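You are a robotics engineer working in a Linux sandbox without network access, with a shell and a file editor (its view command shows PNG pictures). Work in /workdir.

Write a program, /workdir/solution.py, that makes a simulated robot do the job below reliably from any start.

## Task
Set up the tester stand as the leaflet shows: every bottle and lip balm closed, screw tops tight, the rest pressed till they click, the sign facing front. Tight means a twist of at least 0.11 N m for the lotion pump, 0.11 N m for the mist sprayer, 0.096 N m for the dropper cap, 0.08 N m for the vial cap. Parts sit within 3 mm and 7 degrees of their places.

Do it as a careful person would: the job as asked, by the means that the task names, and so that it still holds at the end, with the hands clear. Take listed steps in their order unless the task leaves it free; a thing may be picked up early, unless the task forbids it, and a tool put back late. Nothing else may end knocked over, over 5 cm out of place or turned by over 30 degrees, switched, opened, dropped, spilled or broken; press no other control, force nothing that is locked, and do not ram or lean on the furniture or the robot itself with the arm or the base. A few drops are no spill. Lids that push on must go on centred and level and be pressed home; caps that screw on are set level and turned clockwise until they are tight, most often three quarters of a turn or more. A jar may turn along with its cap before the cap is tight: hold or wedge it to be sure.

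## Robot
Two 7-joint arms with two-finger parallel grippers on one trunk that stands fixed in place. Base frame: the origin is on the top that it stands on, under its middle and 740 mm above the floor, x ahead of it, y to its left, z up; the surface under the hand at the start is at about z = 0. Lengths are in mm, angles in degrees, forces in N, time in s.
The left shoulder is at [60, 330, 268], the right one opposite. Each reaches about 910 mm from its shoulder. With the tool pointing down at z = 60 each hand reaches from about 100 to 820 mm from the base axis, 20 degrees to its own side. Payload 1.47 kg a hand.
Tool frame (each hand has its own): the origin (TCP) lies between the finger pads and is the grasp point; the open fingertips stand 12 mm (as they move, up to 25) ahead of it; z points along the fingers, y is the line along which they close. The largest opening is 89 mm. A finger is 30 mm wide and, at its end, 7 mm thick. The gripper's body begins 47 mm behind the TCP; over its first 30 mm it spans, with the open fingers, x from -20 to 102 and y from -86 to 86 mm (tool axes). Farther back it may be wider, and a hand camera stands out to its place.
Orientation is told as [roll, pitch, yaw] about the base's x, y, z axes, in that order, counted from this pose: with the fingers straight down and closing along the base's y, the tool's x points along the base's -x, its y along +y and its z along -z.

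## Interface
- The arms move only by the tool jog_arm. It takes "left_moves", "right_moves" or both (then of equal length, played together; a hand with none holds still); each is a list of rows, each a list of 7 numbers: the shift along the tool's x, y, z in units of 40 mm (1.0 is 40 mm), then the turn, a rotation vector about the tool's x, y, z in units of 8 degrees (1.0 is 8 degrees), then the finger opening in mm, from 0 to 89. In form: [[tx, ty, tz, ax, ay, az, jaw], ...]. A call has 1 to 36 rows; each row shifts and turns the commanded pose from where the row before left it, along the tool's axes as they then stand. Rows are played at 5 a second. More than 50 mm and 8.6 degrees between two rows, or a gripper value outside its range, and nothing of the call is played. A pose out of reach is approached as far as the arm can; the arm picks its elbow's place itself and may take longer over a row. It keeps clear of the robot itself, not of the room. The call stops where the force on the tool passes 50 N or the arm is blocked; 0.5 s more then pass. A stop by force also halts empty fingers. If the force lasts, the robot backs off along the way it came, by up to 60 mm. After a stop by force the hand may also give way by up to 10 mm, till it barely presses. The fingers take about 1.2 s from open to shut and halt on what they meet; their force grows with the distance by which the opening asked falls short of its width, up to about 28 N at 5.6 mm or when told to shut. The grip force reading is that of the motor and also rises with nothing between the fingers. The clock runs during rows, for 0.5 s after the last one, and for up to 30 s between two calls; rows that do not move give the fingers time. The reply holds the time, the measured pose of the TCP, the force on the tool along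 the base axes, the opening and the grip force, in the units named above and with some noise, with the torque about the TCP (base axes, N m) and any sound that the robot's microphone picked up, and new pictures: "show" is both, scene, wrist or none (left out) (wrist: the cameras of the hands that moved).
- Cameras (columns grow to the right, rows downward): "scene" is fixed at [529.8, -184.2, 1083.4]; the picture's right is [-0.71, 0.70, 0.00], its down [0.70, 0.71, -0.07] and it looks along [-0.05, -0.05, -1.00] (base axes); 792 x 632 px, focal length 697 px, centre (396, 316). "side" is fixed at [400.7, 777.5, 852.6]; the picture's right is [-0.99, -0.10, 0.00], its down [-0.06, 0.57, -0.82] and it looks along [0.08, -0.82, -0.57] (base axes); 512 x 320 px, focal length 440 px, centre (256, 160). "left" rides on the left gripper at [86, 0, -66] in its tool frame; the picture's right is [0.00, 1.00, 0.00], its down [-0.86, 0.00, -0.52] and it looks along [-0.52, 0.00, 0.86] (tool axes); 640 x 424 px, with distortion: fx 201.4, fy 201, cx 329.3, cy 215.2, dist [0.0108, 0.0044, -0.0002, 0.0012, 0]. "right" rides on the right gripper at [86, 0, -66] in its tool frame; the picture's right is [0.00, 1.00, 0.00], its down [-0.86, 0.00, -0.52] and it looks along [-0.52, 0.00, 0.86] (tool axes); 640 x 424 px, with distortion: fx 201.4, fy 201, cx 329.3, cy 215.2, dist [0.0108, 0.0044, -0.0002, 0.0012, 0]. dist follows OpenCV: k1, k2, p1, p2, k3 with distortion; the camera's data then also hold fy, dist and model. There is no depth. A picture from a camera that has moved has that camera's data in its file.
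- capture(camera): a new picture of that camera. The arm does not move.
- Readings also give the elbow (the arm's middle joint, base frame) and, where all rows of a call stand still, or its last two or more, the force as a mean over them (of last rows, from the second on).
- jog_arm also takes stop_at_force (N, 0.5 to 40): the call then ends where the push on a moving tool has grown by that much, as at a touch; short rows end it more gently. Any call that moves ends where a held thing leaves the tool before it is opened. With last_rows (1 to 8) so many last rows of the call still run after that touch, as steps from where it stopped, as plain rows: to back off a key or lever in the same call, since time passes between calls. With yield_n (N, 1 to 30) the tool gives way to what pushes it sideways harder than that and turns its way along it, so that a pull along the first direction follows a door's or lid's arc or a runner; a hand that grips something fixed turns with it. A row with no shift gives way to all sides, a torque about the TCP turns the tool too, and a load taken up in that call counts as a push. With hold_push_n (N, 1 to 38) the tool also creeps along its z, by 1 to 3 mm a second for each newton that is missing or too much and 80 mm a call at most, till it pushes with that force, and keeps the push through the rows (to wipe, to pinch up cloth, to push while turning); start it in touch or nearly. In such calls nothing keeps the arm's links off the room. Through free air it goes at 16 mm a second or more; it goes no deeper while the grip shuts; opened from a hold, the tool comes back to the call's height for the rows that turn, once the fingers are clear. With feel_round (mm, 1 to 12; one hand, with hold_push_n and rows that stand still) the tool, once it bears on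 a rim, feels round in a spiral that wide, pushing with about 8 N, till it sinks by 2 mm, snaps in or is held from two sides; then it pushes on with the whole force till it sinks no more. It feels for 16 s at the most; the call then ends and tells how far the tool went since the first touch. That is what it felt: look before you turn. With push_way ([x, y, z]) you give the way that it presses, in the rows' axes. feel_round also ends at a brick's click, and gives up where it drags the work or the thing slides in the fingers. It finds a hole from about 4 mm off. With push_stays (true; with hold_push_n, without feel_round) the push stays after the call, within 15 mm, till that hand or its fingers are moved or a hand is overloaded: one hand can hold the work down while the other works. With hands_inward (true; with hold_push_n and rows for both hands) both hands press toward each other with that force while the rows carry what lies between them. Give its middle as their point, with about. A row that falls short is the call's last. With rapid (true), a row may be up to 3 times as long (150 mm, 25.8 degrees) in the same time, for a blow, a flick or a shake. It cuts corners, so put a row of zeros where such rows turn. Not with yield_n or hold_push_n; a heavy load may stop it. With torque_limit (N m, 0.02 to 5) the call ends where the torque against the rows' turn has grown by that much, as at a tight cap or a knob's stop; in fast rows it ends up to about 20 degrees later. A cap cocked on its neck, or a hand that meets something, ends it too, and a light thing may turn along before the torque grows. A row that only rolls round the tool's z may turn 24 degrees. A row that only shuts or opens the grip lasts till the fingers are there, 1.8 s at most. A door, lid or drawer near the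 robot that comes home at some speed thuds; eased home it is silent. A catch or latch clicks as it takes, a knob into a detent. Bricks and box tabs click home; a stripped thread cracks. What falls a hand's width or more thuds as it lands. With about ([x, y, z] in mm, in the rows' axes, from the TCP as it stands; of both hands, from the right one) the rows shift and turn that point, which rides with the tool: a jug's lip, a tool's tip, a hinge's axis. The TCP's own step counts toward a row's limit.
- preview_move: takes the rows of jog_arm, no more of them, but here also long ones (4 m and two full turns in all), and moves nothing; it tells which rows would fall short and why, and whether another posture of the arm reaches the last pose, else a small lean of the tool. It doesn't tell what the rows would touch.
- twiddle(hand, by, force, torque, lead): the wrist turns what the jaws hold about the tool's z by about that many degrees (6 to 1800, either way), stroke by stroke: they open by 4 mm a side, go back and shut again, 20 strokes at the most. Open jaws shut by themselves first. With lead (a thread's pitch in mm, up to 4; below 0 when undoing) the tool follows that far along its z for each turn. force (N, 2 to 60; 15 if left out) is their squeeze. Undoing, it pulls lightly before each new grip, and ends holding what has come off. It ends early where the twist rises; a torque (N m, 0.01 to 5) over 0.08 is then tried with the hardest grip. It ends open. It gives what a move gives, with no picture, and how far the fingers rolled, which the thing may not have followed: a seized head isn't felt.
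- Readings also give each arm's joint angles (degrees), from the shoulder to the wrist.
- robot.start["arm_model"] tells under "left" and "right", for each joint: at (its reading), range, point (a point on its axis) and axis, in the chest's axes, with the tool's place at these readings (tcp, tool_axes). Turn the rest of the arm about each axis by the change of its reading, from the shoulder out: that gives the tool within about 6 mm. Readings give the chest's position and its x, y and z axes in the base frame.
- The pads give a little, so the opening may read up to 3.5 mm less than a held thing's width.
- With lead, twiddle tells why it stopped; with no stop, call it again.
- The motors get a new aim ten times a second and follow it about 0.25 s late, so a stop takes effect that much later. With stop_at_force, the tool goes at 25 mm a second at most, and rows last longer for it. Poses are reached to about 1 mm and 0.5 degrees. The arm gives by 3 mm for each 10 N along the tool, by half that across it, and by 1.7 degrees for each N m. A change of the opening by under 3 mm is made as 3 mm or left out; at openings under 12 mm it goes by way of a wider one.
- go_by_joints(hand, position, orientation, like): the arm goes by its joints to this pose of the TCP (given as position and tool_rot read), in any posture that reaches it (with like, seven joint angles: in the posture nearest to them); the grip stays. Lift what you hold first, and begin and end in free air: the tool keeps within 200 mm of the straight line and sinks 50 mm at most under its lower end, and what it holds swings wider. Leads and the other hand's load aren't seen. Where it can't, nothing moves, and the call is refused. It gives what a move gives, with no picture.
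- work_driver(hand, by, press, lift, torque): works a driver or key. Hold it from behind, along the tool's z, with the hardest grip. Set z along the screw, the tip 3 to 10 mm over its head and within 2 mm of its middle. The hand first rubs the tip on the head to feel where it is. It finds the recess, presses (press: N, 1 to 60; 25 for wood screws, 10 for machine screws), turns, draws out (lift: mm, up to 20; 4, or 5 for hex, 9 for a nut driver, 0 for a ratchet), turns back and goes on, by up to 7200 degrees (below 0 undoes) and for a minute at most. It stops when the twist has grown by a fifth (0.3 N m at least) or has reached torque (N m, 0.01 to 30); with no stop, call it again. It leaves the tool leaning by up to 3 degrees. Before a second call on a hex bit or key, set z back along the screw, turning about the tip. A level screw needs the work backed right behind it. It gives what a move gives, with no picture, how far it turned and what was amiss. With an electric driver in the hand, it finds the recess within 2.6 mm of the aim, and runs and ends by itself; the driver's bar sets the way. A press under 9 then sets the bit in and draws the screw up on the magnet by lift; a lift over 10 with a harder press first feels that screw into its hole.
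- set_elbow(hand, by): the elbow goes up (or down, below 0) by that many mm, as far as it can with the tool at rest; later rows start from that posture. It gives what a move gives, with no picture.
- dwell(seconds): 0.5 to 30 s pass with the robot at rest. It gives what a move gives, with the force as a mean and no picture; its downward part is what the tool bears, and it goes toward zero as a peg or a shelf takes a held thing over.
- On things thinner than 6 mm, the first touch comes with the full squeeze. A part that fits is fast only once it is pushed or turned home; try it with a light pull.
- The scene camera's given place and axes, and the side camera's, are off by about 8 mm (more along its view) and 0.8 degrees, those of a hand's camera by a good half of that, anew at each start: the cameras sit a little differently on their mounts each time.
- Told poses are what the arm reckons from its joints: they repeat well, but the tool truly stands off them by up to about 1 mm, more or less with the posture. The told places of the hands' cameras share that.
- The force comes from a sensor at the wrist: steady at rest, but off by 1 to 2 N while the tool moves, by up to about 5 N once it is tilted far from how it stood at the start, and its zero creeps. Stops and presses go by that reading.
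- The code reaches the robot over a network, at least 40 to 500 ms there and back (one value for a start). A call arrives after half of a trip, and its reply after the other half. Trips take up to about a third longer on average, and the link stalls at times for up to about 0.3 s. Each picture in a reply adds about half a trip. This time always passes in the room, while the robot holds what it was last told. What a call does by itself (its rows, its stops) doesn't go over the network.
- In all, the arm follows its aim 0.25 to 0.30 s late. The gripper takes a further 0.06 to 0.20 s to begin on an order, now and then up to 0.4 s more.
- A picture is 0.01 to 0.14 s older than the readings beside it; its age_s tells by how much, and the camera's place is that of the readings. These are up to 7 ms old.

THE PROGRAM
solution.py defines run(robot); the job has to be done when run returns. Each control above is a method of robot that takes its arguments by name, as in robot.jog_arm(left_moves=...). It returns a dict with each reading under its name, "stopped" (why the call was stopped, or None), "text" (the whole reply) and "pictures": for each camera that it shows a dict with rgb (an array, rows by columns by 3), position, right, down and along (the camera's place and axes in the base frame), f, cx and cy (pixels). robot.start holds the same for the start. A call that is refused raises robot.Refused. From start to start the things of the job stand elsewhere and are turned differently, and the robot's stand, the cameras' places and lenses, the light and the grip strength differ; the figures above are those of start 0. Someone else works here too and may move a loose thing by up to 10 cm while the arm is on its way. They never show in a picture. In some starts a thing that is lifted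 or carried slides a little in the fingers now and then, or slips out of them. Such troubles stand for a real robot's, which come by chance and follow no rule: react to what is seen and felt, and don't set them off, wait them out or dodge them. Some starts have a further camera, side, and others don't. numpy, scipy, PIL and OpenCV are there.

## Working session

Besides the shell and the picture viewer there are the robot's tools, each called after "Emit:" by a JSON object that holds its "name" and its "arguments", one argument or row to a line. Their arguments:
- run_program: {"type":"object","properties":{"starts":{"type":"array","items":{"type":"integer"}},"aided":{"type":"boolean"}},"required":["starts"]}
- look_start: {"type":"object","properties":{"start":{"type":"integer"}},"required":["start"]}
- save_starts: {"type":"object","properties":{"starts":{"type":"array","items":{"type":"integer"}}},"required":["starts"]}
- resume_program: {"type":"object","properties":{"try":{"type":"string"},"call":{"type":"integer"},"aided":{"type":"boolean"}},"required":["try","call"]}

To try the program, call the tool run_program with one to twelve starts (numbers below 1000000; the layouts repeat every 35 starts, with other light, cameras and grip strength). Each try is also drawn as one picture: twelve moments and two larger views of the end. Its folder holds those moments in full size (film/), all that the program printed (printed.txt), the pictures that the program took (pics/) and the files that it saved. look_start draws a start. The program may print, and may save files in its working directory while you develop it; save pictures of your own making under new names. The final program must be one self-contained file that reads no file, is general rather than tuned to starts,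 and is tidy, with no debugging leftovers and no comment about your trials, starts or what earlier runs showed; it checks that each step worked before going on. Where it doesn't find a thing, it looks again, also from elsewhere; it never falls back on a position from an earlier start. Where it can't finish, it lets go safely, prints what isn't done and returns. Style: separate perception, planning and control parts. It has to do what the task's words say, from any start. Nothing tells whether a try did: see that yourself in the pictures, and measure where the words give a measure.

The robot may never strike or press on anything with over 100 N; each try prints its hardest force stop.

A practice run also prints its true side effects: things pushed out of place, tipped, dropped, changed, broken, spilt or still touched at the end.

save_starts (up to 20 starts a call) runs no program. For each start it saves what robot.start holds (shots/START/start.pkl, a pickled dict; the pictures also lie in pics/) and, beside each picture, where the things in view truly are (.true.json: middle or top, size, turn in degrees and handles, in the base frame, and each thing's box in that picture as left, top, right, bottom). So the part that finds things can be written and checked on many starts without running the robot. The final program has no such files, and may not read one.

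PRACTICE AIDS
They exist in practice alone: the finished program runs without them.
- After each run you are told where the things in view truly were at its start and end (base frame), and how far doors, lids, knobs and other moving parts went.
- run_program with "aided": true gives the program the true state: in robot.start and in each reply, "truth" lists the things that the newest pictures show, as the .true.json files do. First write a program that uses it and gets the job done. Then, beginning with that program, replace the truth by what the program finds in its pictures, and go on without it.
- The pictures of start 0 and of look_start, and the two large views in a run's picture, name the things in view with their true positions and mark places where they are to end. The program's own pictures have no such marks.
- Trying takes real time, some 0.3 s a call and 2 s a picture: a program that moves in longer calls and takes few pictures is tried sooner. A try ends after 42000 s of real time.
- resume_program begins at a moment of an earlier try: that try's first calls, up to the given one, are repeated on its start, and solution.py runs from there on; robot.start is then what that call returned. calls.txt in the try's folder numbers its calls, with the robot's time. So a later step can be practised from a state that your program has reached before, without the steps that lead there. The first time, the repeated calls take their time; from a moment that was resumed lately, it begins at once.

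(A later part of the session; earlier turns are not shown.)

```bash
cd /workdir/dev/src; cat c_things.py; cat e_planning.py
```

```text
from b_robot import *
# ======================================================================================================================
# MODELS: the things. The stand's frame has its origin on the bench under the stand's middle, x along the rows of holes
# from the lotion's end, and y towards the back.
# ======================================================================================================================

MAT, MAT_TOP = (-360.0, 360.0, -180.0, 140.0), 8.0
STAND_HALF_LENGTH, STAND_HALF_DEPTH, STAND_STEP, LOW_TOP, HIGH_TOP = 130.0, 75.2, -15.2, 30.0, 50.0
BACK_ROW, FRONT_ROW, SLOT_ROW = 16.4, -43.6, 60.5
SLOT_HALF_LENGTH, SLOT_HALF_WIDTH = 86.0, 3.7
POSTS = [(186, 89.7, 8.2, 5.3, 95), (252, 89.7, 8.2, 5.3, 82), (318.2, 89.7, 8.2, 5.3, 66), (295.2, 21.6, 8.2, 5.3, 20),
         (-185, -55.3, 11.8, 9.1, 16), (-245, -55.3, 11.8, 9.1, 16), (-185, 11.8, 14, 11.2, 16),
         (-245, 11.8, 11.8, 9.1, 16), (-305, 11.8, 11.8, 9.1, 16)]                      # x, y, radius, bore, top
MAT_PRINT = (258.0, 328.0, -175.0, -154.0)
BENCH = (-500.0, 540.0, -222.0, 330.0)           # the part of the bench on which parts are looked for
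ROBOT_MAT = (-168.0, 500.0, -305.0, 77.0)        # from the robot's base, along the stand's axes
WALL = 515.0                                     # y of the pin board behind the bench
LEAFLET_WIDTH, LEAFLET_HEIGHT, LEAFLET_SLOPE = 420.0, 297.0, 60.0


@dataclass(frozen=True, eq=False)
class Kind:
    """A part. Its own frame has the origin at its foot and z along its axis."""

    name: str
    profile: tuple                               # (z, radius) from foot to top
    paints: tuple                                # (z up to which it holds, paint) from foot to top
    band: tuple                                  # the z range that the fingers close on
    reach: float                                 # the lowest z that the fingers may reach while it is set in place
    home: tuple                                  # where its foot belongs, in the stand's frame
    on: str = ""                                 # the part that it closes
    travel: float = 0.0                          # how far it is screwed or pressed down from where it first rests
    twist: float = 0.0                           # N m that make it tight; 0 if it has no thread
    mouth: tuple = ()                            # (z, radius) of its opening
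    rings: tuple = ()                            # (z, radius) of further circles that show as edges
    length: float = 0.0                          # only for the flat sign: its extent along x

    @cached_property
    def height(self):
        return self.profile[-1][0]

    @cached_property
    def middle(self):
        return float(np.mean(self.band))

    @cached_property
    def width(self):
        return 2 * float(np.interp(self.middle, *np.transpose(self.profile)))

    @cached_property
    def clear(self):
        return self.paints[-1][1] == "clear"

    @cached_property
    def is_cap(self):
        """Whether it is a plain cup that shows a mouth at its foot."""
        return self.mouth[:1] == (0,)

    @cached_property
    def stands(self):
        """Whether it can stand on its foot without a holder."""
        return self.profile[0][1] > 5

    @cached_property
    def flanks(self):
        """(slant of its axis, height of its middle) for each way in which it can lie on level ground."""
        corners, found = np.array(self.profile, float), []
        while len(corners) > 1:
            slopes = azimuth(corners[1:] - corners[0])
            end = 1 + np.flatnonzero(slopes > slopes.max() - 0.01)[-1]
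            side, slope = corners[end] - corners[0], slopes.max()
            if np.linalg.norm(side) > 4.5:
                found.append((90 - slope, (corners[0] - [self.middle, 0]) @ direction(slope + 90)[:2]))
            corners = corners[end:]
        return found

    @cached_property
    def rims(self):
        """(z, radius) of the circles at which the profile has a sharp corner, or a ring shows for another reason."""
        corners = np.array([(self.profile[0][0], 0), *self.profile, (self.height, 0)], float)
        sharp = angle_between(*[np.diff(corners, axis=0)[part] for part in (slice(None, -1), slice(1, None))]) > 50
        return [corner for corner in corners[1:-1][sharp] if corner[1] > 4] + list(self.rings)

    @lru_cache(maxsize=None)
    def skin(self, spacing, slimmer=0.0):
        if self.length:
            half = max(self.width / 2 - slimmer, 0.1)
            return box(-self.length / 2, self.length / 2, -half, half, 0, self.height, spacing)
        return lathe([(z, max(radius - slimmer, 1.0)) for z, radius in self.profile], spacing)


def bottle(name, paint, radius, shoulder, neck_start, neck, height, bore, across):
    bulge = (0.3 * shoulder + 0.7 * neck_start, 0.75 * radius + 0.25 * neck)
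    profile = ((0, radius - 0.6), (4, radius), (shoulder, radius), bulge, (neck_start, neck), (height, neck))
    return Kind(name, profile, ((height, paint),), (shoulder - 22, shoulder), 22, (across, BACK_ROW, 34),
                mouth=(height, bore))


COLOURS = ("pink", "yellow", "green", "purple")
KINDS = {kind.name: kind for kind in [
    bottle("lotion bottle", "white", 19.7, 67.5, 77.3, 10.3, 89.7, 8, -92),
    bottle("mist bottle", "teal", 16.7, 60.5, 68, 8.8, 80, 6.5, -24),
    bottle("serum bottle", "amber", 14, 46, 52, 8.5, 64, 5.7, 40),
    bottle("scent vial", "blue", 10.3, 51.3, 51.8, 8.1, 64, 5.5, 98),
    Kind("lotion pump", ((0, 2), (53.5, 2), (59.6, 4.6), (69.2, 4.6), (69.2, 13.3), (83.5, 13.3), (83.5, 9.6),
                         (92.5, 9.6), (92.5, 3), (94.5, 3), (94.5, 7.6), (106.2, 7.6)),
         ((69.1, "white"), (94, "gold"), (106.2, "white")), (70, 83.5), 67, (-92, BACK_ROW, 43.5), "lotion bottle",
         6.2, 0.11),
    Kind("mist sprayer", ((0, 2), (43.4, 2), (49.3, 4.2), (59.6, 4.2), (59.6, 11.8), (73.5, 11.8), (73.5, 8.2),
                          (81.5, 8.2), (81.5, 3.3), (84.8, 3.3), (84.8, 5.8), (96.6, 5.8)),
         ((59.5, "white"), (96.6, "black")), (60, 73.5), 55, (-24, BACK_ROW, 43.7), "mist bottle", 6.2, 0.11),
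    Kind("dropper cap", ((0, 1.1), (7.2, 2.9), (44.8, 2.9), (44.8, 11.4), (58.4, 11.4), (58.4, 5.6), (67, 5.6),
                         (73.7, 6.6), (81, 6.6), (84.2, 3.8)), ((44.7, "clear"), (84.2, "white")),
         (45, 58.4), 42, (40, BACK_ROW, 43), "serum bottle", 6.2, 0.096, rings=((84.2, 3.8),)),
    Kind("roller insert", ((0, 5), (7.7, 5.3), (7.7, 7.5), (14.8, 7.5), (17.5, 4.5), (17.8, 3.6), (21, 1.5)),
         ((17.8, "white"), (21, "silver")), (7.7, 14.8), 7, (98, BACK_ROW, 90.2), "scent vial", 1.1,
         rings=((14.8, 7.5), (16.9, 4.3))),
    Kind("wide cover", ((0, 12.3), (25, 12.3), (26.9, 11.8)), ((26.9, "clear"),),
         (2, 25), 2, (-92, BACK_ROW, 127.5), "lotion pump", 1.2),
    Kind("slim cover", ((0, 10.85), (25, 10.85), (26.9, 10.3)), ((26.9, "clear"),),
         (2, 25), 2, (-24, BACK_ROW, 117.6), "mist sprayer", 1.1),
    Kind("vial cap", ((0, 10.3), (29, 10.3)), ((29, "silver"),),
         (2, 29), 2, (98, BACK_ROW, 86.5), "roller insert", 6.2, 0.08, mouth=(0, 8.2), rings=((0, 8.2),)),
    *[Kind(f"{colour} tube", ((0, 7.6), (1.2, 8.4), (46.7, 8.4), (46.7, 6.8), (59, 6.8), (60, 6)),
           ((0.5, colour), (7.5, "white"), (59.1, colour), (60, "white")), (25, 46.7), 20,
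           (-90 + 60 * i, FRONT_ROW, 16), rings=((7.6, 8.4), (59, 6.8))) for i, colour in enumerate(COLOURS)],
    *[Kind(f"{colour} cap", ((0, 8.65), (17, 8.65)), ((17, colour),),
           (2, 17), 2, (-90 + 60 * i, FRONT_ROW, 62.7), f"{colour} tube", 1.2, mouth=(0, 7), rings=((0, 7),))
      for i, colour in enumerate(COLOURS)],
    Kind("sign", ((0, 2), (110, 2)), ((110, "pink"),), (85, 110), 60, (0, SLOT_ROW, 34), length=170),
]}                                               # in the leaflet's order
HOLES = {"lotion bottle": 21.0, "mist bottle": 18.0, "serum bottle": 15.0, "scent vial": 11.3,
         **{f"{colour} tube": 9.3 for colour in COLOURS}}                                # radius, by what stands in it


@lru_cache(maxsize=None)
def stack(name, raised=0.0):
    """A part in its place, or raised above it, as one body with all that it sits on. The part's own foot is its origin."""
    kind = KINDS[name]
    if not kind.on:
        return kind
    base = stack(kind.on)
    below = np.array(base.profile) - [kind.home[2] + raised - KINDS[kind.on].home[2], 0]
    skirt = next(i for i, (z, radius) in enumerate(kind.profile) if radius >= np.interp(z + 0.01, *below.T) - 1)
    cut = kind.profile[skirt][0] - 0.01
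    profile = [*map(tuple, below[below[:, 0] < cut]), (cut, np.interp(cut, *below.T)), *kind.profile[skirt:]]
    return replace(kind, profile=tuple(profile), rings=tuple(ring for ring in kind.rings if ring[0] > cut + 1))


@dataclass
class World:
    """What is known: the poses of the stand, the leaflet (the middle of its lower edge) and the parts."""

    stand: np.ndarray
    leaflet: np.ndarray = None
    parts: dict = field(default_factory=dict)
    seated: set = field(default_factory=set)     # the parts that sit in the stand
    closed: set = field(default_factory=set)     # those of them that are screwed tight or pressed home
    missing: set = field(default_factory=set)    # the parts that were not seen where they were thought to be

    def home(self, name):
        """Where a part belongs: on the part that it closes if that is seated, else by the stand's measures."""
        kind = KINDS[name]
        if kind.on in self.seated:
            return shifted(self.parts[kind.on], UP * (kind.home[2] - KINDS[kind.on].home[2]))
        return self.stand @ upright(kind.home)

    def middle(self, name):
        return carry(self.parts[name], UP * KINDS[name].middle)

    def others(self, *names):
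        return [(name, pose) for name, pose in self.parts.items() if name not in names]

    def under_leaflet(self, point):
        if self.leaflet is None:
            return False
        return outside(carry(np.linalg.inv(self.leaflet), point), (-LEAFLET_WIDTH / 2, LEAFLET_WIDTH / 2, 0, 300)) < 0

    def ground(self, points):
        """Height of the mat or the bench under points."""
        return self.stand[2, 3] + MAT_TOP * (outside(carry(np.linalg.inv(self.stand), points), MAT) < 0)
from d4_judge import *
# ======================================================================================================================
# PLANNING: free space
# ======================================================================================================================


class Room:
    """Height maps of all that a hand or an arm must stay clear of, grown by several margins."""

    CELL, CORNER, SHAPE = 2.0, np.array([-420.0, -1080.0]), (760, 1080)
    MARGINS = (1.5, 3.0, 5.0, 8.0, 12.0)
    FINGER_COST = np.array([np.inf, 9.0, 4.0, 1.0, 0.3, 0.0])        # by the number of margins that are kept
    BODY_COST = np.array([np.inf, np.inf, 12.0, 4.0, 1.0, 0.0])
    COARSE, ARM_MARGINS = 4, (62.0, 76.0, 95.0)
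    ARM_COST = np.array([np.inf, 6.0, 1.5, 0.0])
    NOTHING = -200.0

    def __init__(self, world, parts, others, blanket=NOTHING, handled=""):
        """parts: (name, pose) of the things to keep clear of; others: balls of the arm that stands still;
        blanket: a height to keep above everywhere; handled: a part that the open fingers may come close to."""
        self.world, self.others = world, others
        furniture, ground = self.furniture(world)
        heights = np.maximum(furniture, np.float32(blanket))
        for name, pose in parts:
            self.paint(heights, carry(pose, KINDS[name].skin(1.6, 3.0 * (name == handled))))
        coarse = cv2.dilate(heights, np.ones((self.COARSE,) * 2), anchor=(0, 0))[::self.COARSE, ::self.COARSE]
        coarse = np.maximum(coarse, MAT_TOP)
        self.arm_maps = [self.grown(coarse, margin, self.CELL * self.COARSE).ravel() for margin in self.ARM_MARGINS]
        for side in (-1, 1):
            self.paint(heights, lathe([(330, 66)], 1.6) + SHOULDER * [1, side, 0])
        self.maps = [np.maximum(self.grown(heights, margin, self.CELL), ground).ravel() for margin in self.MARGINS]

    _furniture = {}

    @classmethod
    def furniture(cls, world):
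        """The heights of what stands fixed, and those down to which a finger may come on the mat and on the bench."""
        key = np.round(world.stand, 1).tobytes(), np.asarray(world.leaflet, float).tobytes()
        if key not in cls._furniture:
            cells = cls.CORNER + cls.CELL * (np.indices(cls.SHAPE, np.float32).transpose(1, 2, 0) + 0.5)
            heights = np.full(cls.SHAPE, cls.NOTHING, np.float32)
            heights[(cells - world.stand[:2, 3]) @ world.stand[:2, 1] > WALL] = 2000
            for radius, top in TRUNK:
                heights[np.linalg.norm(cells, axis=2) < radius] = top
            ends = (-STAND_HALF_LENGTH, STAND_HALF_LENGTH)
            cls.paint(heights, carry(world.stand, sheet(*ends, -STAND_HALF_DEPTH, STAND_STEP, LOW_TOP, 1.4)))
            cls.paint(heights, carry(world.stand, sheet(*ends, STAND_STEP, STAND_HALF_DEPTH, HIGH_TOP, 1.4)))
            for x, y, radius, _, top in POSTS:
                cls.paint(heights, carry(world.stand, lathe([(top, radius)], 1.4) + [x, y, 0]))
            board = sheet(-LEAFLET_WIDTH / 2 - 5, LEAFLET_WIDTH / 2 + 5, -5, LEAFLET_HEIGHT + 60, 8, 1.4)
            board = board @ turn(0, LEAFLET_SLOPE).T
            board[:, 2] = np.minimum(board[:, 2], LEAFLET_HEIGHT * np.sin(np.radians(LEAFLET_SLOPE)) + 10)
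            if world.leaflet is not None:
                cls.paint(heights, carry(world.leaflet, board))
            on_mat = outside((cells - world.stand[:2, 3]) @ world.stand[:2, :2], MAT) < 2
            cls._furniture = {key: (heights, np.float32(world.stand[2, 3] + MAT_TOP * on_mat + 0.5))}
        return cls._furniture[key]

    @classmethod
    def cells(cls, points, coarse=1):
        rows, columns = cls.SHAPE[0] // coarse, cls.SHAPE[1] // coarse
        i = ((points[..., 0] - np.float32(cls.CORNER[0])) / (cls.CELL * coarse)).astype(np.int32).clip(0, rows - 1)
        j = ((points[..., 1] - np.float32(cls.CORNER[1])) / (cls.CELL * coarse)).astype(np.int32).clip(0, columns - 1)
        return i * columns + j

    @classmethod
    def paint(cls, heights, points):
        np.maximum.at(heights.ravel(), cls.cells(points), points[:, 2].astype(np.float32))

    @staticmethod
    def grown(heights, margin, cell):
        layers = []
        for across, above in ((1.0, 0.55), (0.75, 1.0)):
            radius = across * margin / cell
            grid = np.arange(-int(radius + 0.3), int(radius + 0.3) + 1)
            disc = (np.hypot(*np.meshgrid(grid, grid)) <= radius + 0.3).astype(np.uint8)
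            layers.append(cv2.dilate(heights, disc) + np.float32(above * margin))
        return np.maximum(*layers)

    def kept(self, points, maps, coarse=1):
        """For each set of points, how many of the margins all of them keep."""
< truncated lines 263-442 >
...A_PLACE)
    costs = 0.08 * angle_between(sights, sight) + 0.035 * (far - distance)
    clear = np.flatnonzero(room.roomy(poses, opening, NO_LOAD))
    best, limit = None, np.inf
    for i in clear[np.argsort(costs[clear])]:
        if costs[i] > limit - 0.7:
            break
        extra = costs[i] + 10 * screens.hide(eyes[i], points).mean()
        joints = arm.postures(poses[i]) if extra < limit - 0.7 else []
        if len(joints):
            cost = room.arm_cost(arm, joints) + travel_cost(joints, start) + extra
            if cost.min() < limit:
                best, limit = joints[cost.argmin()], cost.min()
    return best


def plan_rest(arm, room, start, places):
    """The best posture with the hand pointing about down at one of the places."""
    poses = [make_pose(tool_axes(heading, 10.0), place) for place in places for heading in np.arange(0.0, 360, 45)]
    joints = np.vstack([np.zeros((0, 7))] + [arm.postures(pose) for pose in poses])
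    cost = room.arm_cost(arm, joints) + travel_cost(joints, start)
    return joints[cost.argmin()] if np.isfinite(cost).any() else None


def plan_peeks(arm, room, start, hover, opening, load, points, screens_at):
    """Two poses near hover, the farther one first, from which the hand's camera sees the points past its load."""
    forward, options = unit(hover[:3, 0] * [1, 1, 0]), []
    for height, ahead in ((h, a) for h in (3, 18, 35, 60) for a in (0, -18, 18, -36, 36)):
        pose = shifted(hover, UP * height + forward * ahead)
        if np.isfinite(room.hand_cost(pose[None], opening)[0]) and room.clears(pose[None], load)[0]:
            eye = carry(pose, CAMERA_PLACE)
            hidden = screens_at(pose).hide(eye, points).mean()
            options.append((6 * hidden + 0.015 * np.linalg.norm(eye - points.mean(0)), pose, eye - points.mean(0)))
    pairs = [(a[0] + b[0] + 0.2 * max(20 - angle_between(a[2], b[2]), 0), a[1], b[1])
             for a in options for b in options if np.linalg.norm(a[2]) >= np.linalg.norm(b[2])]
    for _, *poses in sorted(pairs, key=lambda pair: pair[0])[:30]:
        way = np.vstack([between(a, b, 3) for a, b in zip([arm.tool(start), *poses], poses)])
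        track, kept = arm.follow(start[None], way)
        if kept[0] and np.isfinite(room.arm_cost(arm, track[0])).all():
            return poses
    return [hover]


# ======================================================================================================================
# PLANNING: grips
# ======================================================================================================================

TILT_RANGE = (-60.0, 100.0)
GAPS = ((9.0, 0.0), (6.0, 0.5), (4.0, 2.0))      # room between each open finger and the part, and its cost


@dataclass
class Transfer:
    """How one hand takes a part and sets it down."""

    hold: np.ndarray                             # the part's pose in the tool frame
    pick: Stroke
    place: Stroke
    cost: float


def holding(lean, foot):
    """A part's pose in the tool frame; lean is the tool's tilt while the part is upright."""
    return make_pose(tool_axes(0.0, lean).swapaxes(-1, -2), foot)


@lru_cache(maxsize=None)
def grip_table(kind):
    """All grips on a part's band: lean, the foot's place in the tool frame, and a cost for a short or skewed hold."""
    lean, across, behind = (a.ravel() for a in np.meshgrid(np.arange(-175.0, 181, 5), np.arange(-15.0, 16, 1.5),
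                                                           np.arange(-3.0, 30, 1.5)))
    tip, axis = fingertip(kind.width), holding(lean, np.zeros(3))[:, :3, 2]
    foot = np.c_[across, 0 * across, tip - behind] - axis * kind.middle
    levels = steps(*kind.band, 1.0)
    line = foot[:, None] + axis[:, None] * levels[:, None]
    inside = np.minimum(PAD_HALF_WIDTH - np.abs(line[..., 0]), np.minimum(tip - line[..., 2],
                                                                          line[..., 2] - tip + PAD_LENGTH))
    contact = np.clip(inside / 4, 0, 1).sum(1) / min(len(levels), 18)
    cost = 12 * np.clip(1 - contact, 0, 1) ** 1.5 + 0.04 * np.abs(across) + 0.02 * np.abs(behind - 12)
    good = contact > 0.3
    return lean[good], foot[good], cost[good]


def ways_to_face(kind, pose):
    """The headings from which level jaws can close on a part, each with how far the part leans that way."""
    slant = angle_between(pose[:3, 2], UP)
    if kind.length:
        return azimuth(pose[:3, 0]) + np.array([0.0, 180.0]), np.zeros(2)
    if slant < 8 or slant > 172:
        return np.arange(0.0, 360, 10), np.full(36, 180.0 * (slant > 90))
    return azimuth(pose[:3, 2]) + np.array([0.0, 180.0]), np.array([slant, -slant])


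def tool_at(kind, pose, lean, foot, heading, slant):
    """The tool pose that holds a part, which is at pose, with the given grip."""
    axes = tool_axes(heading, lean - slant)
    middle = kind.middle
    in_tool = foot + holding(lean, foot)[..., :3, 2] * middle
    return make_pose(axes, carry(pose, UP * middle) - (axes @ in_tool[..., None])[..., 0])


def pad_bottom(poses, opening):
    """The height of the finger pads' lowest point."""
    x, z = PAD_HALF_WIDTH - PAD_CORNER, fingertip(opening) - PAD_CORNER
    corners = [(x, 0, z), (-x, 0, z), (x, 0, z - 36), (-x, 0, z - 36)]
    return carry(poses, corners)[..., 2].min(-1) - PAD_CORNER


def usable_grips(kind, stations):
    """The few best grips for each lean that keep the fingers above the given heights at each (pose, height)."""
    lean, foot, cost = grip_table(kind)
    for pose, lowest in stations:
        fits = np.full(len(lean), np.inf)
        for slant in set(ways_to_face(kind, pose)[1]):
            tilt = wrap(lean - slant)
            spare = pad_bottom(tool_at(kind, pose, lean, foot, 0.0, slant), kind.width) - lowest
            able = (tilt >= TILT_RANGE[0]) & (tilt <= TILT_RANGE[1]) & (spare >= 0)
            fits = np.where(able, np.minimum(fits, 0.02 * np.abs(tilt) + 0.5 * np.clip(2 - spare, 0, 2)), fits)
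        lean, foot, cost = (a[np.isfinite(fits)] for a in (lean, foot, cost + fits))
    chosen = []
    for value in np.unique(lean):
        left = np.flatnonzero(lean == value)
        for _ in range(3):
            if len(left):
                chosen.append(left[cost[left].argmin()])
                left = left[np.linalg.norm(foot[left] - foot[chosen[-1]], axis=1) > 5]
    return [(lean[i], foot[i], cost[i]) for i in sorted(chosen, key=lambda i: cost[i])]


def hand_options(room, kind, pose, lean, foot):
    """(cost, tool pose, opening) for each free way to have this grip on a part at pose, the best first."""
    heading, slant = ways_to_face(kind, pose)
    tilt = wrap(lean - slant)
    able = (tilt >= TILT_RANGE[0]) & (tilt <= TILT_RANGE[1])
    poses = tool_at(kind, pose, lean, foot, heading[able], slant[able])
    openings = [round(kind.width + 2 * gap) for gap, _ in GAPS]
    cost = np.array([room.hand_cost(poses, opening) + extra for opening, (_, extra) in zip(openings, GAPS)])
    options = [(cost[g, i], poses[i], openings[g]) for i, g in enumerate(cost.argmin(0)) if np.isfinite(cost[g, i])]
    return sorted(options, key=lambda option: option[0])


def best_stroke(arm, room, options, start, limit=np.inf, **more):
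    """The cheapest stroke to one of the options, if it costs less than limit."""
    best = None
    for cost, pose, opening in options:
        if cost >= limit - 0.3:
            break
        stroke = stroke_to(arm, room, pose, opening, start, **more)
        if stroke and stroke.cost + cost < limit:
            best = replace(stroke, cost=stroke.cost + cost)
            limit = best.cost
    return best


def floor_at(world, kind, pose):
    """How low the fingers may come beside a loose part."""
    return world.ground(carry(pose, UP * kind.middle)) + 1.2


def faces_alike(kind, pose, target):
    return not kind.length or pose[:3, 0] @ target[:3, 0] > 0


def plan_transfer(arm, room, kind, start, source, target, lowest):
    """The best way to take a part from source to target, where the fingers may come down to the height lowest."""
    best = None
    for lean, foot, cost in usable_grips(kind, [(source, floor_at(room.world, kind, source)), (target, lowest)]):
        limit = (best.cost - 1.0 if best else np.inf) - cost
        if limit < 2:
            break
        picks = hand_options(room, kind, source, lean, foot)
        places = hand_options(room, kind, target, lean, foot) if picks and picks[0][0] < limit else []
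        load = carry(holding(lean, foot), kind.skin(8))
        pick = places and best_stroke(arm, room, picks, start, limit - places[0][0], load=load)
        if pick:
            hold = np.linalg.inv(pick.low) @ source
            facing = [option for option in places if faces_alike(kind, option[1] @ hold, target)]
            place = best_stroke(arm, room, facing, pick.joints, limit - pick.cost, load=load)
            if place:
                best = Transfer(hold, pick, place, cost + pick.cost + place.cost)
    return best


def plan_placing(arm, room, kind, start, hold, target, lowest):
    """The best way down to a target with a part that is already held."""
    lean = np.degrees(np.arctan2(hold[0, 2], -hold[2, 2]))
    options = [(cost, pose, opening) for cost, pose, opening in hand_options(room, kind, target, lean, hold[:3, 3])
               if pad_bottom(pose, kind.width) > lowest and faces_alike(kind, pose @ hold, target)]
    return best_stroke(arm, room, options, start, load=carry(hold, kind.skin(8)))


def resting_place(world, name):
    """Where a part comes to rest when it is set in place, before it is screwed or pressed home."""
    return shifted(world.home(name), UP * KINDS[name].travel)


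def entry_depth(kind):
    """How far a part goes down from where its foot is level with the top of what takes it, till it rests."""
    if kind.on:
        return KINDS[kind.on].home[2] + KINDS[kind.on].height - kind.home[2] - kind.travel
    return (HIGH_TOP if kind.home[1] > STAND_STEP else LOW_TOP) - kind.home[2]


def engagement(kind):
    """The last part of that way, on which a close fit is needed."""
    return min(entry_depth(kind) - next((z for z, radius in kind.profile if radius > 4.7), 0), 12.0)


def plan_setting(arm, room, name, start, source):
    target = resting_place(room.world, name)
    return plan_transfer(arm, room, KINDS[name], start, source, target, target[2, 3] + KINDS[name].reach)


def tool_for(low, hold, target, keep_heading):
    """The tool pose nearest to low that brings a held part to target."""
    if keep_heading:
        return target @ np.linalg.inv(hold)
    axis = (low @ hold)[:3, 2]
    swing = unit(np.cross(axis, target[:3, 2])) * np.radians(angle_between(axis, target[:3, 2]))
    axes = Rotation.from_rotvec(swing).as_matrix() @ low[:3, :3]
    return make_pose(axes, target[:3, 3] - axes @ hold[:3, 3])


# ======================================================================================================================
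# PLANNING: screwing, pressing, and moving parts to where they can be taken
# ======================================================================================================================


def pointing_down(fingertips, opening):
    """Tool poses, one for each 10 degrees of heading clockwise, that put the fingertips at a point."""
    return make_pose(tool_axes(np.arange(0.0, -360, -10), 0.0), fingertips + UP * fingertip(opening))


def plan_turning(arm, room, kind, pose, start):
    """A stroke down to a screw top, and the angle by which the hand is free to turn it in one go."""
    opening = round(kind.width + 9)
    poses = pointing_down(carry(pose, UP * max(kind.band[0] + 3, kind.band[1] - 18)), kind.width)
    cost = room.hand_cost(shifted(poses, -UP * min(kind.travel, 2.0)), opening)
    for arc in (180, 120, 90, 60, 40):
        worst = np.max([np.roll(cost, -k) for k in range(arc // 10 + 1)], 0)
        options = [(worst[i], poses[i], opening) for i in np.argsort(worst) if worst[i] < (9 if arc > 60 else 30)]
        stroke = best_stroke(arm, room, options, start, turn_by=arc)
        if stroke:
            return stroke, arc
    raise Trouble(f"there is no room to turn the {kind.name}")


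def plan_pressing(arm, room, kind, pose, start):
    """A stroke that ends with the shut fingertips on a part's top."""
    poses = pointing_down(carry(pose, UP * kind.height), 0)
    cost = room.hand_cost(shifted(poses, -UP * kind.travel), 0)
    stroke = best_stroke(arm, room, [(cost[i], poses[i], 0) for i in np.argsort(cost) if np.isfinite(cost[i])], start)
    if not stroke:
        raise Trouble(f"there is no room to press the {kind.name}")
    return stroke


def free_spots(world, name, near):
    """Points on the mat with room around them, the roomiest and nearest first."""
    spots = carry(world.stand, sheet(MAT[0] + 30, MAT[1] - 30, MAT[2] + 30, MAT[3] - 30, MAT_TOP, 15))
    stand = sheet(-STAND_HALF_LENGTH, STAND_HALF_LENGTH, -STAND_HALF_DEPTH, STAND_HALF_DEPTH, 0, 12)
    posts = [ring(radius, 0, 6) + [x, y, 0] for x, y, radius, *_ in POSTS]
    things = np.vstack([carry(world.stand, np.vstack([stand, *posts])),
                        *[carry(pose, KINDS[other].skin(12)) for other, pose in world.others(name)]])
    room = np.linalg.norm(spots[:, None, :2] - things[:, :2], axis=2).min(1)
    merit = np.minimum(room, 70) - 0.04 * np.linalg.norm(spots - near, axis=1)
    chosen = []
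    for i in np.argsort(-merit):
        if room[i] > 30 and all(np.linalg.norm(spots[i] - other) > 60 for other in chosen):
            chosen.append(spots[i])
    return chosen, things


def ways_to_leave(world, name, spot, things):
    """Poses in which a part can be left at a spot: upright if it can stand, or lying clear of other things."""
    kind, radius = KINDS[name], max(r for _, r in KINDS[name].profile)
    poses = [upright(spot)] if kind.profile[0][1] > 8 else []
    for axis in direction(azimuth(world.stand[:3, 0]) + np.arange(0.0, 360, 45)):
        pose = along(spot + UP * radius - axis * kind.middle, axis)
        skin = carry(pose, kind.skin(12))
        if nearest(skin[:, :2], things[:, :2]) > 15 and world.ground(skin).min() > spot[2] - 1:
            poses.append(pose)
    return poses


def best_leaving(world, name, near, plan, cost_onward):
    """The best plan(pose) that leaves a part at a free spot on the mat, and that pose; None if there is none.

    cost_onward(pose) gives the cost of going on from there; it is counted in the plan's cost.
    """
    best, limit = None, np.inf
    spots, things = free_spots(world, name, near)
    for spot in spots[:7]:
        for pose in ways_to_leave(world, name, spot, things):
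            found = plan(pose)
            cost = found.cost + cost_onward(pose) if found and found.cost < limit - 4 else np.inf
            if cost < limit:
                best, limit = (replace(found, cost=cost), pose), cost
        if limit < 22:
            break
    return best
```

```bash
cd /workdir/dev/src; cat h_skills.py i_job.py
```

```text
from g_scout import *
# ======================================================================================================================
# CONTROL: taking, setting, screwing and pressing
# ======================================================================================================================


class Skills:
    """What a hand does with one part. Each skill checks its own result and raises Trouble where that is amiss."""

    NEAR = 28.0                                  # the height above a grip from which the last look is taken
    LEAD, TURNING_PUSH, HARDEST_PRESS = 3.0, 17.0, 42.0

    def __init__(self, rig):
        self.rig = rig
        self.turned = {}                         # how far each top has been screwed since it was set on

    @property
    def world(self):
        return self.rig.world

    def sight(self, views, name):
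        """Corrects a loose part's pose from new views, and makes sure that it has not been moved away.

        The last view counts most, since the arm's own errors are there the most like those at the grip.
        """
        world, kind, screens = self.world, KINDS[name], world_screens(self.world, name)
        spread = spread_of(kind, world.parts[name])
        fit = fit_part(views, kind, world.parts[name], screens, spread)
        last = fit_part(views[-1:], kind, fit.pose, screens, np.minimum(spread / 2, 0.6), reaches=(2.0, 1.3))
        print("SIGHT", name, f"{fit.share:.2f} {last.share:.2f} n{last.count} d{fit.doubt:.2f}", carry(last.pose, UP * kind.middle) - world.middle(name))  # DEBUG
        if last.count > 15 and last.share < 0.35:
            raise Trouble(f"the {name} is no longer where it was")
        world.parts[name] = last.pose

    def grip_pose(self, name, transfer):
        """Where the tool has to be to take a part as planned, now that its pose is known better."""
        kind, pose = KINDS[name], self.world.parts[name]
        low = tool_for(transfer.pick.low, transfer.hold, pose, keep_heading=kind.length > 0)
        return shifted(low, UP * max(floor_at(self.world, kind, pose) - pad_bottom(low, kind.width), 0))

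    def reach_round(self, hand, low, name):
        """Lowers the open fingers on both sides of a part."""
        for height in (12.0, 0.0):
            if hand.feel_down(shifted(low, UP * height), pace=3.0, force=4.0) + height > 2.5 and hand.stopped:
                raise Trouble(f"the fingers met something on their way down to the {name}")

    def pick(self, hand, name, transfer):
        rig, world, kind, stroke = self.rig, self.world, KINDS[name], transfer.pick
        rig.approach(hand, stroke)
        views = [rig.view(hand.side)]
        self.sight(views, name)
        hand.glide(shifted(self.grip_pose(name, transfer), UP * self.NEAR))
        views.append(rig.view(hand.side))
        self.sight(views, name)
        low = self.grip_pose(name, transfer)
        free = np.isfinite(rig.room(hand, handled=name).hand_cost(shifted(low, UP * 0.5)[None], stroke.opening)[0])
        if not free and apart(low, stroke.low)[0] > 2.5:
            raise Trouble(f"there is no room for the fingers at the {name}")
        self.reach_round(hand, low, name)
        hand.set_jaw(0)
        if not hand.grips(kind):
            width = hand.width
            hand.set_jaw(stroke.opening)
            raise Trouble(f"the fingers closed to {width:.0f} mm where the {name} should be")
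        source = world.parts.pop(name)
        hand.held, hand.hold = kind, between_jaws(kind, np.linalg.inv(hand.pose) @ source)
        hand.downward = None
        hand.rise()
        spread = TAKEN_LYING_SPREAD if is_lying(source) else TAKEN_STANDING_SPREAD
        self.measure_hold(hand, [rig.view(hand.side)], spread)

    def check_grip(self, hand):
        """Makes sure that the part is still between the fingers; if not, it is sought below them first."""
        if not hand.grips(hand.held):
            kind, below, hand.held = hand.held, hand.pose[:3, 3], None
            below[2] = self.world.ground(below) + kind.width / 2
            self.world.parts[kind.name] = along(below - [kind.middle, 0, 0], direction(0.0))
            self.world.missing.add(kind.name)
            raise Trouble(f"the {kind.name} slipped out of the fingers")

    def measure_hold(self, hand, views, spread=CARRIED_SPREAD):
        """Looks how a part is held. It slides downwards if at all; when just taken, it may be off along its axis."""
        self.check_grip(hand)
        down, axis, before = unit(-UP @ hand.pose[:3, :3] * [1, 0, 1]), hand.hold[:3, 2], hand.downward
        ways = [down, axis, -axis] if before is None else [down, unit(down + before), before]
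        fit = fit_hold([view.in_tool_frame() for view in views], hand.held, hand.hold, spread, ways)
        print("HOLD", f"{fit.near:.2f} n{fit.count} d{fit.doubt:.2f}", carry(fit.pose, UP * hand.held.middle) - carry(hand.hold, UP * hand.held.middle), f"{angle_between(fit.pose[:3, 2], hand.hold[:3, 2]):.1f}")  # DEBUG
        hand.hold, hand.downward = fit.pose, down

    def check_way_up(self, hand, views):
        """Makes sure that a cap or a clear cover, which is now upright, has its closed end at the top."""
        kind, views = hand.held, [view.in_tool_frame() for view in views]
        print("WAYUP", top_is_closed(views, kind, hand.hold) if kind.clear else kind.is_cap and hollowness(views, kind, flipped(kind, hand.hold), Screens()))  # DEBUG
        if (kind.clear and top_is_closed(views, kind, hand.hold) < 0
                or kind.is_cap and wrong_way_round(views, kind, hand.hold, Screens())):
            hand.hold = hand.hold @ make_pose(turn(1, 180.0), UP * kind.height)
            raise Trouble(f"the {kind.name} is held upside down")

    def bring(self, hand, stroke):
        """Carries the held part to the top of a stroke, and looks whether it has slid on the way."""
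        self.rig.approach(hand, stroke)
        self.measure_hold(hand, [self.rig.view(hand.side)])

    def let_go(self, hand, opening):
        """Opens the fingers on a part that rests on something, and withdraws."""
        self.world.parts[hand.held.name] = hand.pose @ hand.hold
        hand.held = None
        hand.set_jaw(opening)
        hand.rise()

    def lay_down(self, hand, stroke, pose):
        """Leaves the held part loose, at about that pose."""
        kind = hand.held
        self.bring(hand, stroke)
        low = tool_for(stroke.low, hand.hold, pose, keep_heading=kind.length > 0)
        hand.move(shifted(low, UP * 8), pace=5.0, stop_at_force=4.0)
        if not hand.stopped:
            spare = pad_bottom(low, kind.width) - floor_at(self.world, kind, pose)
            hand.feel_down(shifted(low, -UP * np.clip(spare, 3, 15)))
        self.let_go(hand, stroke.opening)

    def setting_pose(self, hand, stroke):
        """Where the tool has to be to set the held part in place, as it is now held."""
        kind, target = hand.held, resting_place(self.world, hand.held.name)
        low = tool_for(stroke.low, hand.hold, target, keep_heading=kind.length > 0)
        free = np.isfinite(self.rig.room(hand).hand_cost(shifted(low, UP * 2.5)[None], stroke.opening)[0])
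        distance, angle = apart(low, stroke.low)
        if pad_bottom(low, kind.width) < target[2, 3] + kind.reach - 3 or angle > 25 or not free and distance > 3:
            raise Trouble(f"the {kind.name} has shifted too far in the fingers")
        return low

    def aim(self, hand, stroke):
        """Looks past the held part at its place. Returns the tool pose that sets it there."""
        rig, world, kind = self.rig, self.world, hand.held
        low, depth = self.setting_pose(hand, stroke), entry_depth(kind)
        rim = carry(resting_place(world, kind.name), ring(kind.width / 2, depth, 12))

        def screens_at(pose):
            return (hand_screens(pose, hand.width) + part_screens(kind, pose @ hand.hold) + world_screens(world, kind.on))

        views = []
        for pose in plan_peeks(hand.arm, rig.room(hand), hand.joints, shifted(low, UP * (depth + 8)), hand.opening,
                               hand.load, rim, screens_at):
            hand.glide(pose)
            views.append(rig.view(hand.side))
        self.measure_hold(hand, views)
        self.check_way_up(hand, views)
        if kind.on:
            self.measure_seated(views, kind.on)
        else:
            self.measure_stand(views)
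        return self.setting_pose(hand, stroke)

    def measure_stand(self, views):
        stand, share = fit_stand(views, self.world.stand, world_screens(self.world))
        print("STAND", f"{share:.2f}", stand[:3, 3] - self.world.stand[:3, 3])  # DEBUG
        if share < 0.3:
            raise Trouble("the stand is not where it was")
        self.world.stand = stand

    def measure_seated(self, views, name):
        fit = fit_seated(views, self.world, name)
        print("SEATED", name, f"{fit.share:.2f} n{fit.count} d{fit.doubt:.2f}", fit.pose[:3, 3] - self.world.parts[name][:3, 3], carry(np.linalg.inv(self.world.stand), fit.pose[:3, 3]))  # DEBUG
        if fit.share < 0.3:
            raise Trouble(f"the {name} is not seen in its place")
        self.world.parts[name] = fit.pose

    def lower(self, hand, low):
        """Lowers the held part towards the tool pose low till it meets something. Returns how far above low that is."""
        kind = hand.held
        force, pace = (3.0, 0.7) if kind.on else (6.0, 1.1)
        for height, speed in ((engagement(kind) + 3, 2.5 * pace), (-6.0, pace)):
            if hand.height > low[2, 3] + height + 1.5:
                hand.feel_down(shifted(low, UP * height), speed, force)
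                self.check_grip(hand)
                if hand.stopped:
                    print("INSERT", kind.name, f"gap {hand.height - low[2, 3]:.1f} foot {(hand.pose @ hand.hold)[2, 3]:.1f}", hand.pose[:2, 3] - low[:2, 3])  # DEBUG
                    return hand.height - low[2, 3]
        raise Trouble(f"the {kind.name} found nothing to rest on")

    def insert(self, hand, low):
        """Lowers the held part till it rests in its place. Where it meets a rim, it tries again a little to the side.

        A screw top is not lifted for that, since it would take its bottle along if it has caught the thread.
        """
        kind = hand.held
        slack = max(0.45 * engagement(kind), 2.5)
        hand.glide(shifted(low, UP * (entry_depth(kind) + 7)))
        if self.lower(hand, low) < slack:
            return
        self.measure_hold(hand, [self.rig.view(hand.side)])
        low = tool_for(low, hand.hold, resting_place(self.world, kind.name), keep_heading=kind.length > 0)
        for offset in np.vstack([ring(1.0, 0, 6)[[3, 0, 2, 5, 4, 1]], ring(1.9, 0, 10), ring(2.8, 0, 12)]):
            gap = hand.height - low[2, 3]
            if gap < slack:
                return
            if kind.twist and gap < engagement(kind) + 4:
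                return hand.feel_round(3.5)
            aim = shifted(low, turn(2, azimuth(low[:3, 1]) + 90) @ offset)
            hand.glide(shifted(hand.pose, UP * 3), pace=3.0)
            hand.glide(shifted(aim, UP * (gap + 3)), pace=2.0)
            self.lower(hand, aim)
        if hand.height - low[2, 3] >= slack:
            raise Trouble(f"the {kind.name} does not go into its place")

    def set_in_place(self, hand, stroke):
        rig, world, kind, name = self.rig, self.world, hand.held, hand.held.name
        self.bring(hand, stroke)
        low = self.aim(hand, stroke)
        clicks = hand.clicks
        self.insert(hand, low)
        self.let_go(hand, stroke.opening)
        world.parts[name], self.turned[name] = resting_place(world, name), 0.0
        world.seated.add(name)
        if hand.clicks > clicks and not kind.twist or not kind.on:
            self.mark_closed(name)
        try:
            self.measure_seated([rig.view(hand.side)], name)
        except Trouble:
            self.mark_lost(name)
            raise

    def mark_closed(self, name):
        self.world.parts[name] = shifted(self.world.parts[name], -UP * KINDS[name].travel)
        self.world.closed.add(name)

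    def mark_lost(self, name):
        self.world.seated.discard(name)
        self.world.closed.discard(name)
        self.world.missing.add(name)

    def come_over(self, hand, name, stroke):
        """Brings the empty hand over a part in the stand. Returns the stroke's low pose, corrected by a look."""
        before = self.world.parts[name][:3, 3]
        self.rig.approach(hand, stroke)
        hand.glide(shifted(stroke.low, UP * self.NEAR))
        self.measure_seated([self.rig.view(hand.side)], name)
        return shifted(stroke.low, (self.world.parts[name][:3, 3] - before) * [1, 1, 0])

    def screw(self, hand, name):
        """Turns a top till the twist is well over what it needs, pushing down so that its bottle stays put.

        A top that binds before it has gone a turn is cocked; it is turned back to find its thread.
        """
        kind, world, turned, binds = KINDS[name], self.world, self.turned, 0
        stroke, arc = plan_turning(hand.arm, self.rig.room(hand, handled=name), kind, world.parts[name], hand.joints)
        low, limit = self.come_over(hand, name, stroke), turned[name] + 1300

        def grip_at(angle):
            return low @ upright(UP * np.clip(self.LEAD * turned[name] / 360, 0, kind.travel), angle)

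        self.reach_round(hand, grip_at(0.0), name)
        while turned[name] < limit and binds < 4:
            tare = hand.force
            hand.set_jaw(0)
            if not hand.grips(kind):
                raise Trouble(f"the fingers do not find the {name}")
            push = self.TURNING_PUSH + 5 * (turned[name] > 850)
            for share in (0.6, 1.0):
                hand.bear_down(share * push, tare)
            angle = hand.roll(arc, self.LEAD, pace=6.0, torque_limit=1.5 * kind.twist)
            stopped = bool(hand.stopped)
            hand.ease_off()
            turned[name] += angle
            print("SCREW", name, round(turned[name]), f"sunk {low[2, 3] - hand.height:.1f}", stopped)  # DEBUG
            tight = stopped and turned[name] > 360
            if stopped and not tight:
                binds, angle = binds + 1, angle + hand.roll(-angle - 10, self.LEAD, torque_limit=3 * kind.twist)
                turned[name] = max(turned[name] - arc, 0.0)
            hand.set_jaw(stroke.opening)
            if tight:
                hand.rise()
                return self.mark_closed(name)
            if angle > 100:
                hand.glide(grip_at(angle / 2))
            hand.glide(grip_at(0.0))
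        raise Trouble(f"the {name} does not get tight")

    def press(self, hand, name):
        """Presses a top with the shut fingertips, harder and harder, till it clicks."""
        kind, world = KINDS[name], self.world
        stroke = plan_pressing(hand.arm, self.rig.room(hand, [name]), kind, world.parts[name], hand.joints)
        low = self.come_over(hand, name, stroke)
        hand.glide(shifted(low, UP * 6), rest=2)
        tare, clicks = hand.force, hand.clicks
        first = hand.feel_down(shifted(low, -UP * 8)) - 8
        if not hand.stopped:
            self.mark_lost(name)
            raise Trouble(f"the fingertips do not find the {name}")
        for force in np.arange(10.0, self.HARDEST_PRESS + 1, 8.0):
            if hand.clicks == clicks:
                hand.bear_down(force, tare)
        hand.ease_off()
        hand.move(shifted(low, UP * (first + 1)))  # DEBUG
        last = hand.feel_down(shifted(low, -UP * 10)) - 10  # DEBUG
        print("PRESS", name, f"first {first:.1f} last {last:.1f} top {hand.height - fingertip(0):.1f}", hand.clicks - clicks)  # DEBUG
        hand.rise()
        if hand.clicks == clicks:
            raise Trouble(f"the {name} does not click")
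        self.mark_closed(name)
from h_skills import *
# ======================================================================================================================
# THE JOB
# ======================================================================================================================


class Job:
    """The leaflet's steps, in its order."""

    TRIES, AWKWARD = 5, 20.0

    def __init__(self, robot):
        self.rig = Rig(robot)
        self.scout, self.skills = Scout(self.rig), Skills(self.rig)
        self.way_back = None                     # the stroke and the pose with which the held part was taken

    @property
    def world(self):
        return self.rig.world

    def plan(self, name, source):
        """How the right hand would take a part from source to its place."""
        hand = self.rig.right
        room = self.rig.room(hand, [name], [(name, source), (name, resting_place(self.world, name))], handled=name)
        return plan_setting(hand.arm, room, name, hand.joints, source)

    def cost_onward(self, name, pose):
        transfer = self.plan(name, pose)
        return transfer.cost if transfer else np.inf

    def take(self, hand, name, transfer):
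        d = lambda st: (round(azimuth(st.low[:3, 0]) - 135), round(np.degrees(np.arcsin(st.low[2, 0]))), st.opening, round(float(st.cost), 1))  # DEBUG
        print("PLAN", name, f"{transfer.cost:.1f}", hand.side, transfer.hold[:3, 3], d(transfer.pick), d(transfer.place))  # DEBUG
        self.way_back = transfer.pick, self.world.parts[name]
        self.skills.pick(hand, name, transfer)

    def stage(self, hand, name, limit):
        """Moves a part to where, and turns it to how, it is easier to take. Returns False if that costs over limit."""
        world, kind, source = self.world, KINDS[name], self.world.parts[name]
        self.rig.park(self.rig.other(hand))
        room = self.rig.room(hand, handled=name)
        found = best_leaving(world, name, world.middle(name),
                             lambda pose: plan_transfer(hand.arm, room, kind, hand.joints, source, pose,
                                                        floor_at(world, kind, pose)),
                             lambda pose: self.cost_onward(name, pose))
        if not found or found[0].cost > limit:
            return False
        transfer, pose = found
        self.take(hand, name, transfer)
        self.skills.lay_down(hand, transfer.place, pose)
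        return True

    def fetch_and_set(self, name):
        rig = self.rig
        for _ in range(3):
            self.scout.locate(rig.right, name)
            transfer = self.plan(name, self.world.parts[name])
            cost = transfer.cost if transfer else np.inf
            if cost < self.AWKWARD or not (self.stage(rig.right, name, cost - 3) or self.stage(rig.left, name, cost - 8)):
                break
            transfer = None
        if not transfer:
            raise Trouble(f"no way is found to bring the {name} to its place")
        rig.park(rig.left)
        self.take(rig.right, name, transfer)
        self.skills.set_in_place(rig.right, transfer.place)

    def put_down(self, hand):
        """Leaves what a hand holds where it is best taken up again; else where it came from."""
        world, kind = self.world, hand.held
        self.skills.check_grip(hand)
        hand.rise()
        room = self.rig.room(hand)
        found = None if kind.length else best_leaving(
            world, kind.name, hand.pose[:3, 3],
            lambda pose: plan_placing(hand.arm, room, kind, hand.joints, hand.hold, pose, floor_at(world, kind, pose)),
            lambda pose: min(self.cost_onward(kind.name, pose), 60))
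        self.skills.lay_down(hand, *(found or self.way_back))

    def let_go_safely(self):
        """Puts down what a hand holds, and brings both hands into free air."""
        for hand in self.rig.hands:
            hand.ease_off()
            try:
                if hand.held:
                    self.put_down(hand)
            except Trouble as trouble:
                print(f"Putting down: {trouble}.")
            if not hand.held and hand.rise_to is not None and hand.jaw == 0 and hand.width > 5:
                hand.set_jaw(hand.width + 9)
            hand.rise()

    def do_step(self, name):
        world, kind, hand = self.world, KINDS[name], self.rig.right
        for _ in range(self.TRIES):
            if name in world.closed or kind.on and kind.on not in world.closed:
                return
            try:
                print("STEP", name)  # DEBUG
                if name not in world.seated:
                    self.fetch_and_set(name)
                if name not in world.closed:
                    (self.skills.screw if kind.twist else self.skills.press)(hand, name)
            except Trouble as trouble:
                print(f"Trouble: {trouble}.")
                self.let_go_safely()
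                if any(hand.held for hand in self.rig.hands):
                    raise

    def carry_out(self):
        self.scout.survey()
        for name in KINDS:
            self.do_step(name)
        self.rig.park(self.rig.right)


def run(robot):
    job = Job(robot)
    try:
        job.carry_out()
    except (Trouble, robot.Refused) as trouble:
        print(f"Giving up: {trouble}.")
        job.let_go_safely()
    undone = [name for name in KINDS if not job.world or name not in job.world.closed]
    print("Not done: " + ", ".join(undone) + "." if undone else "The stand is set up.")
```

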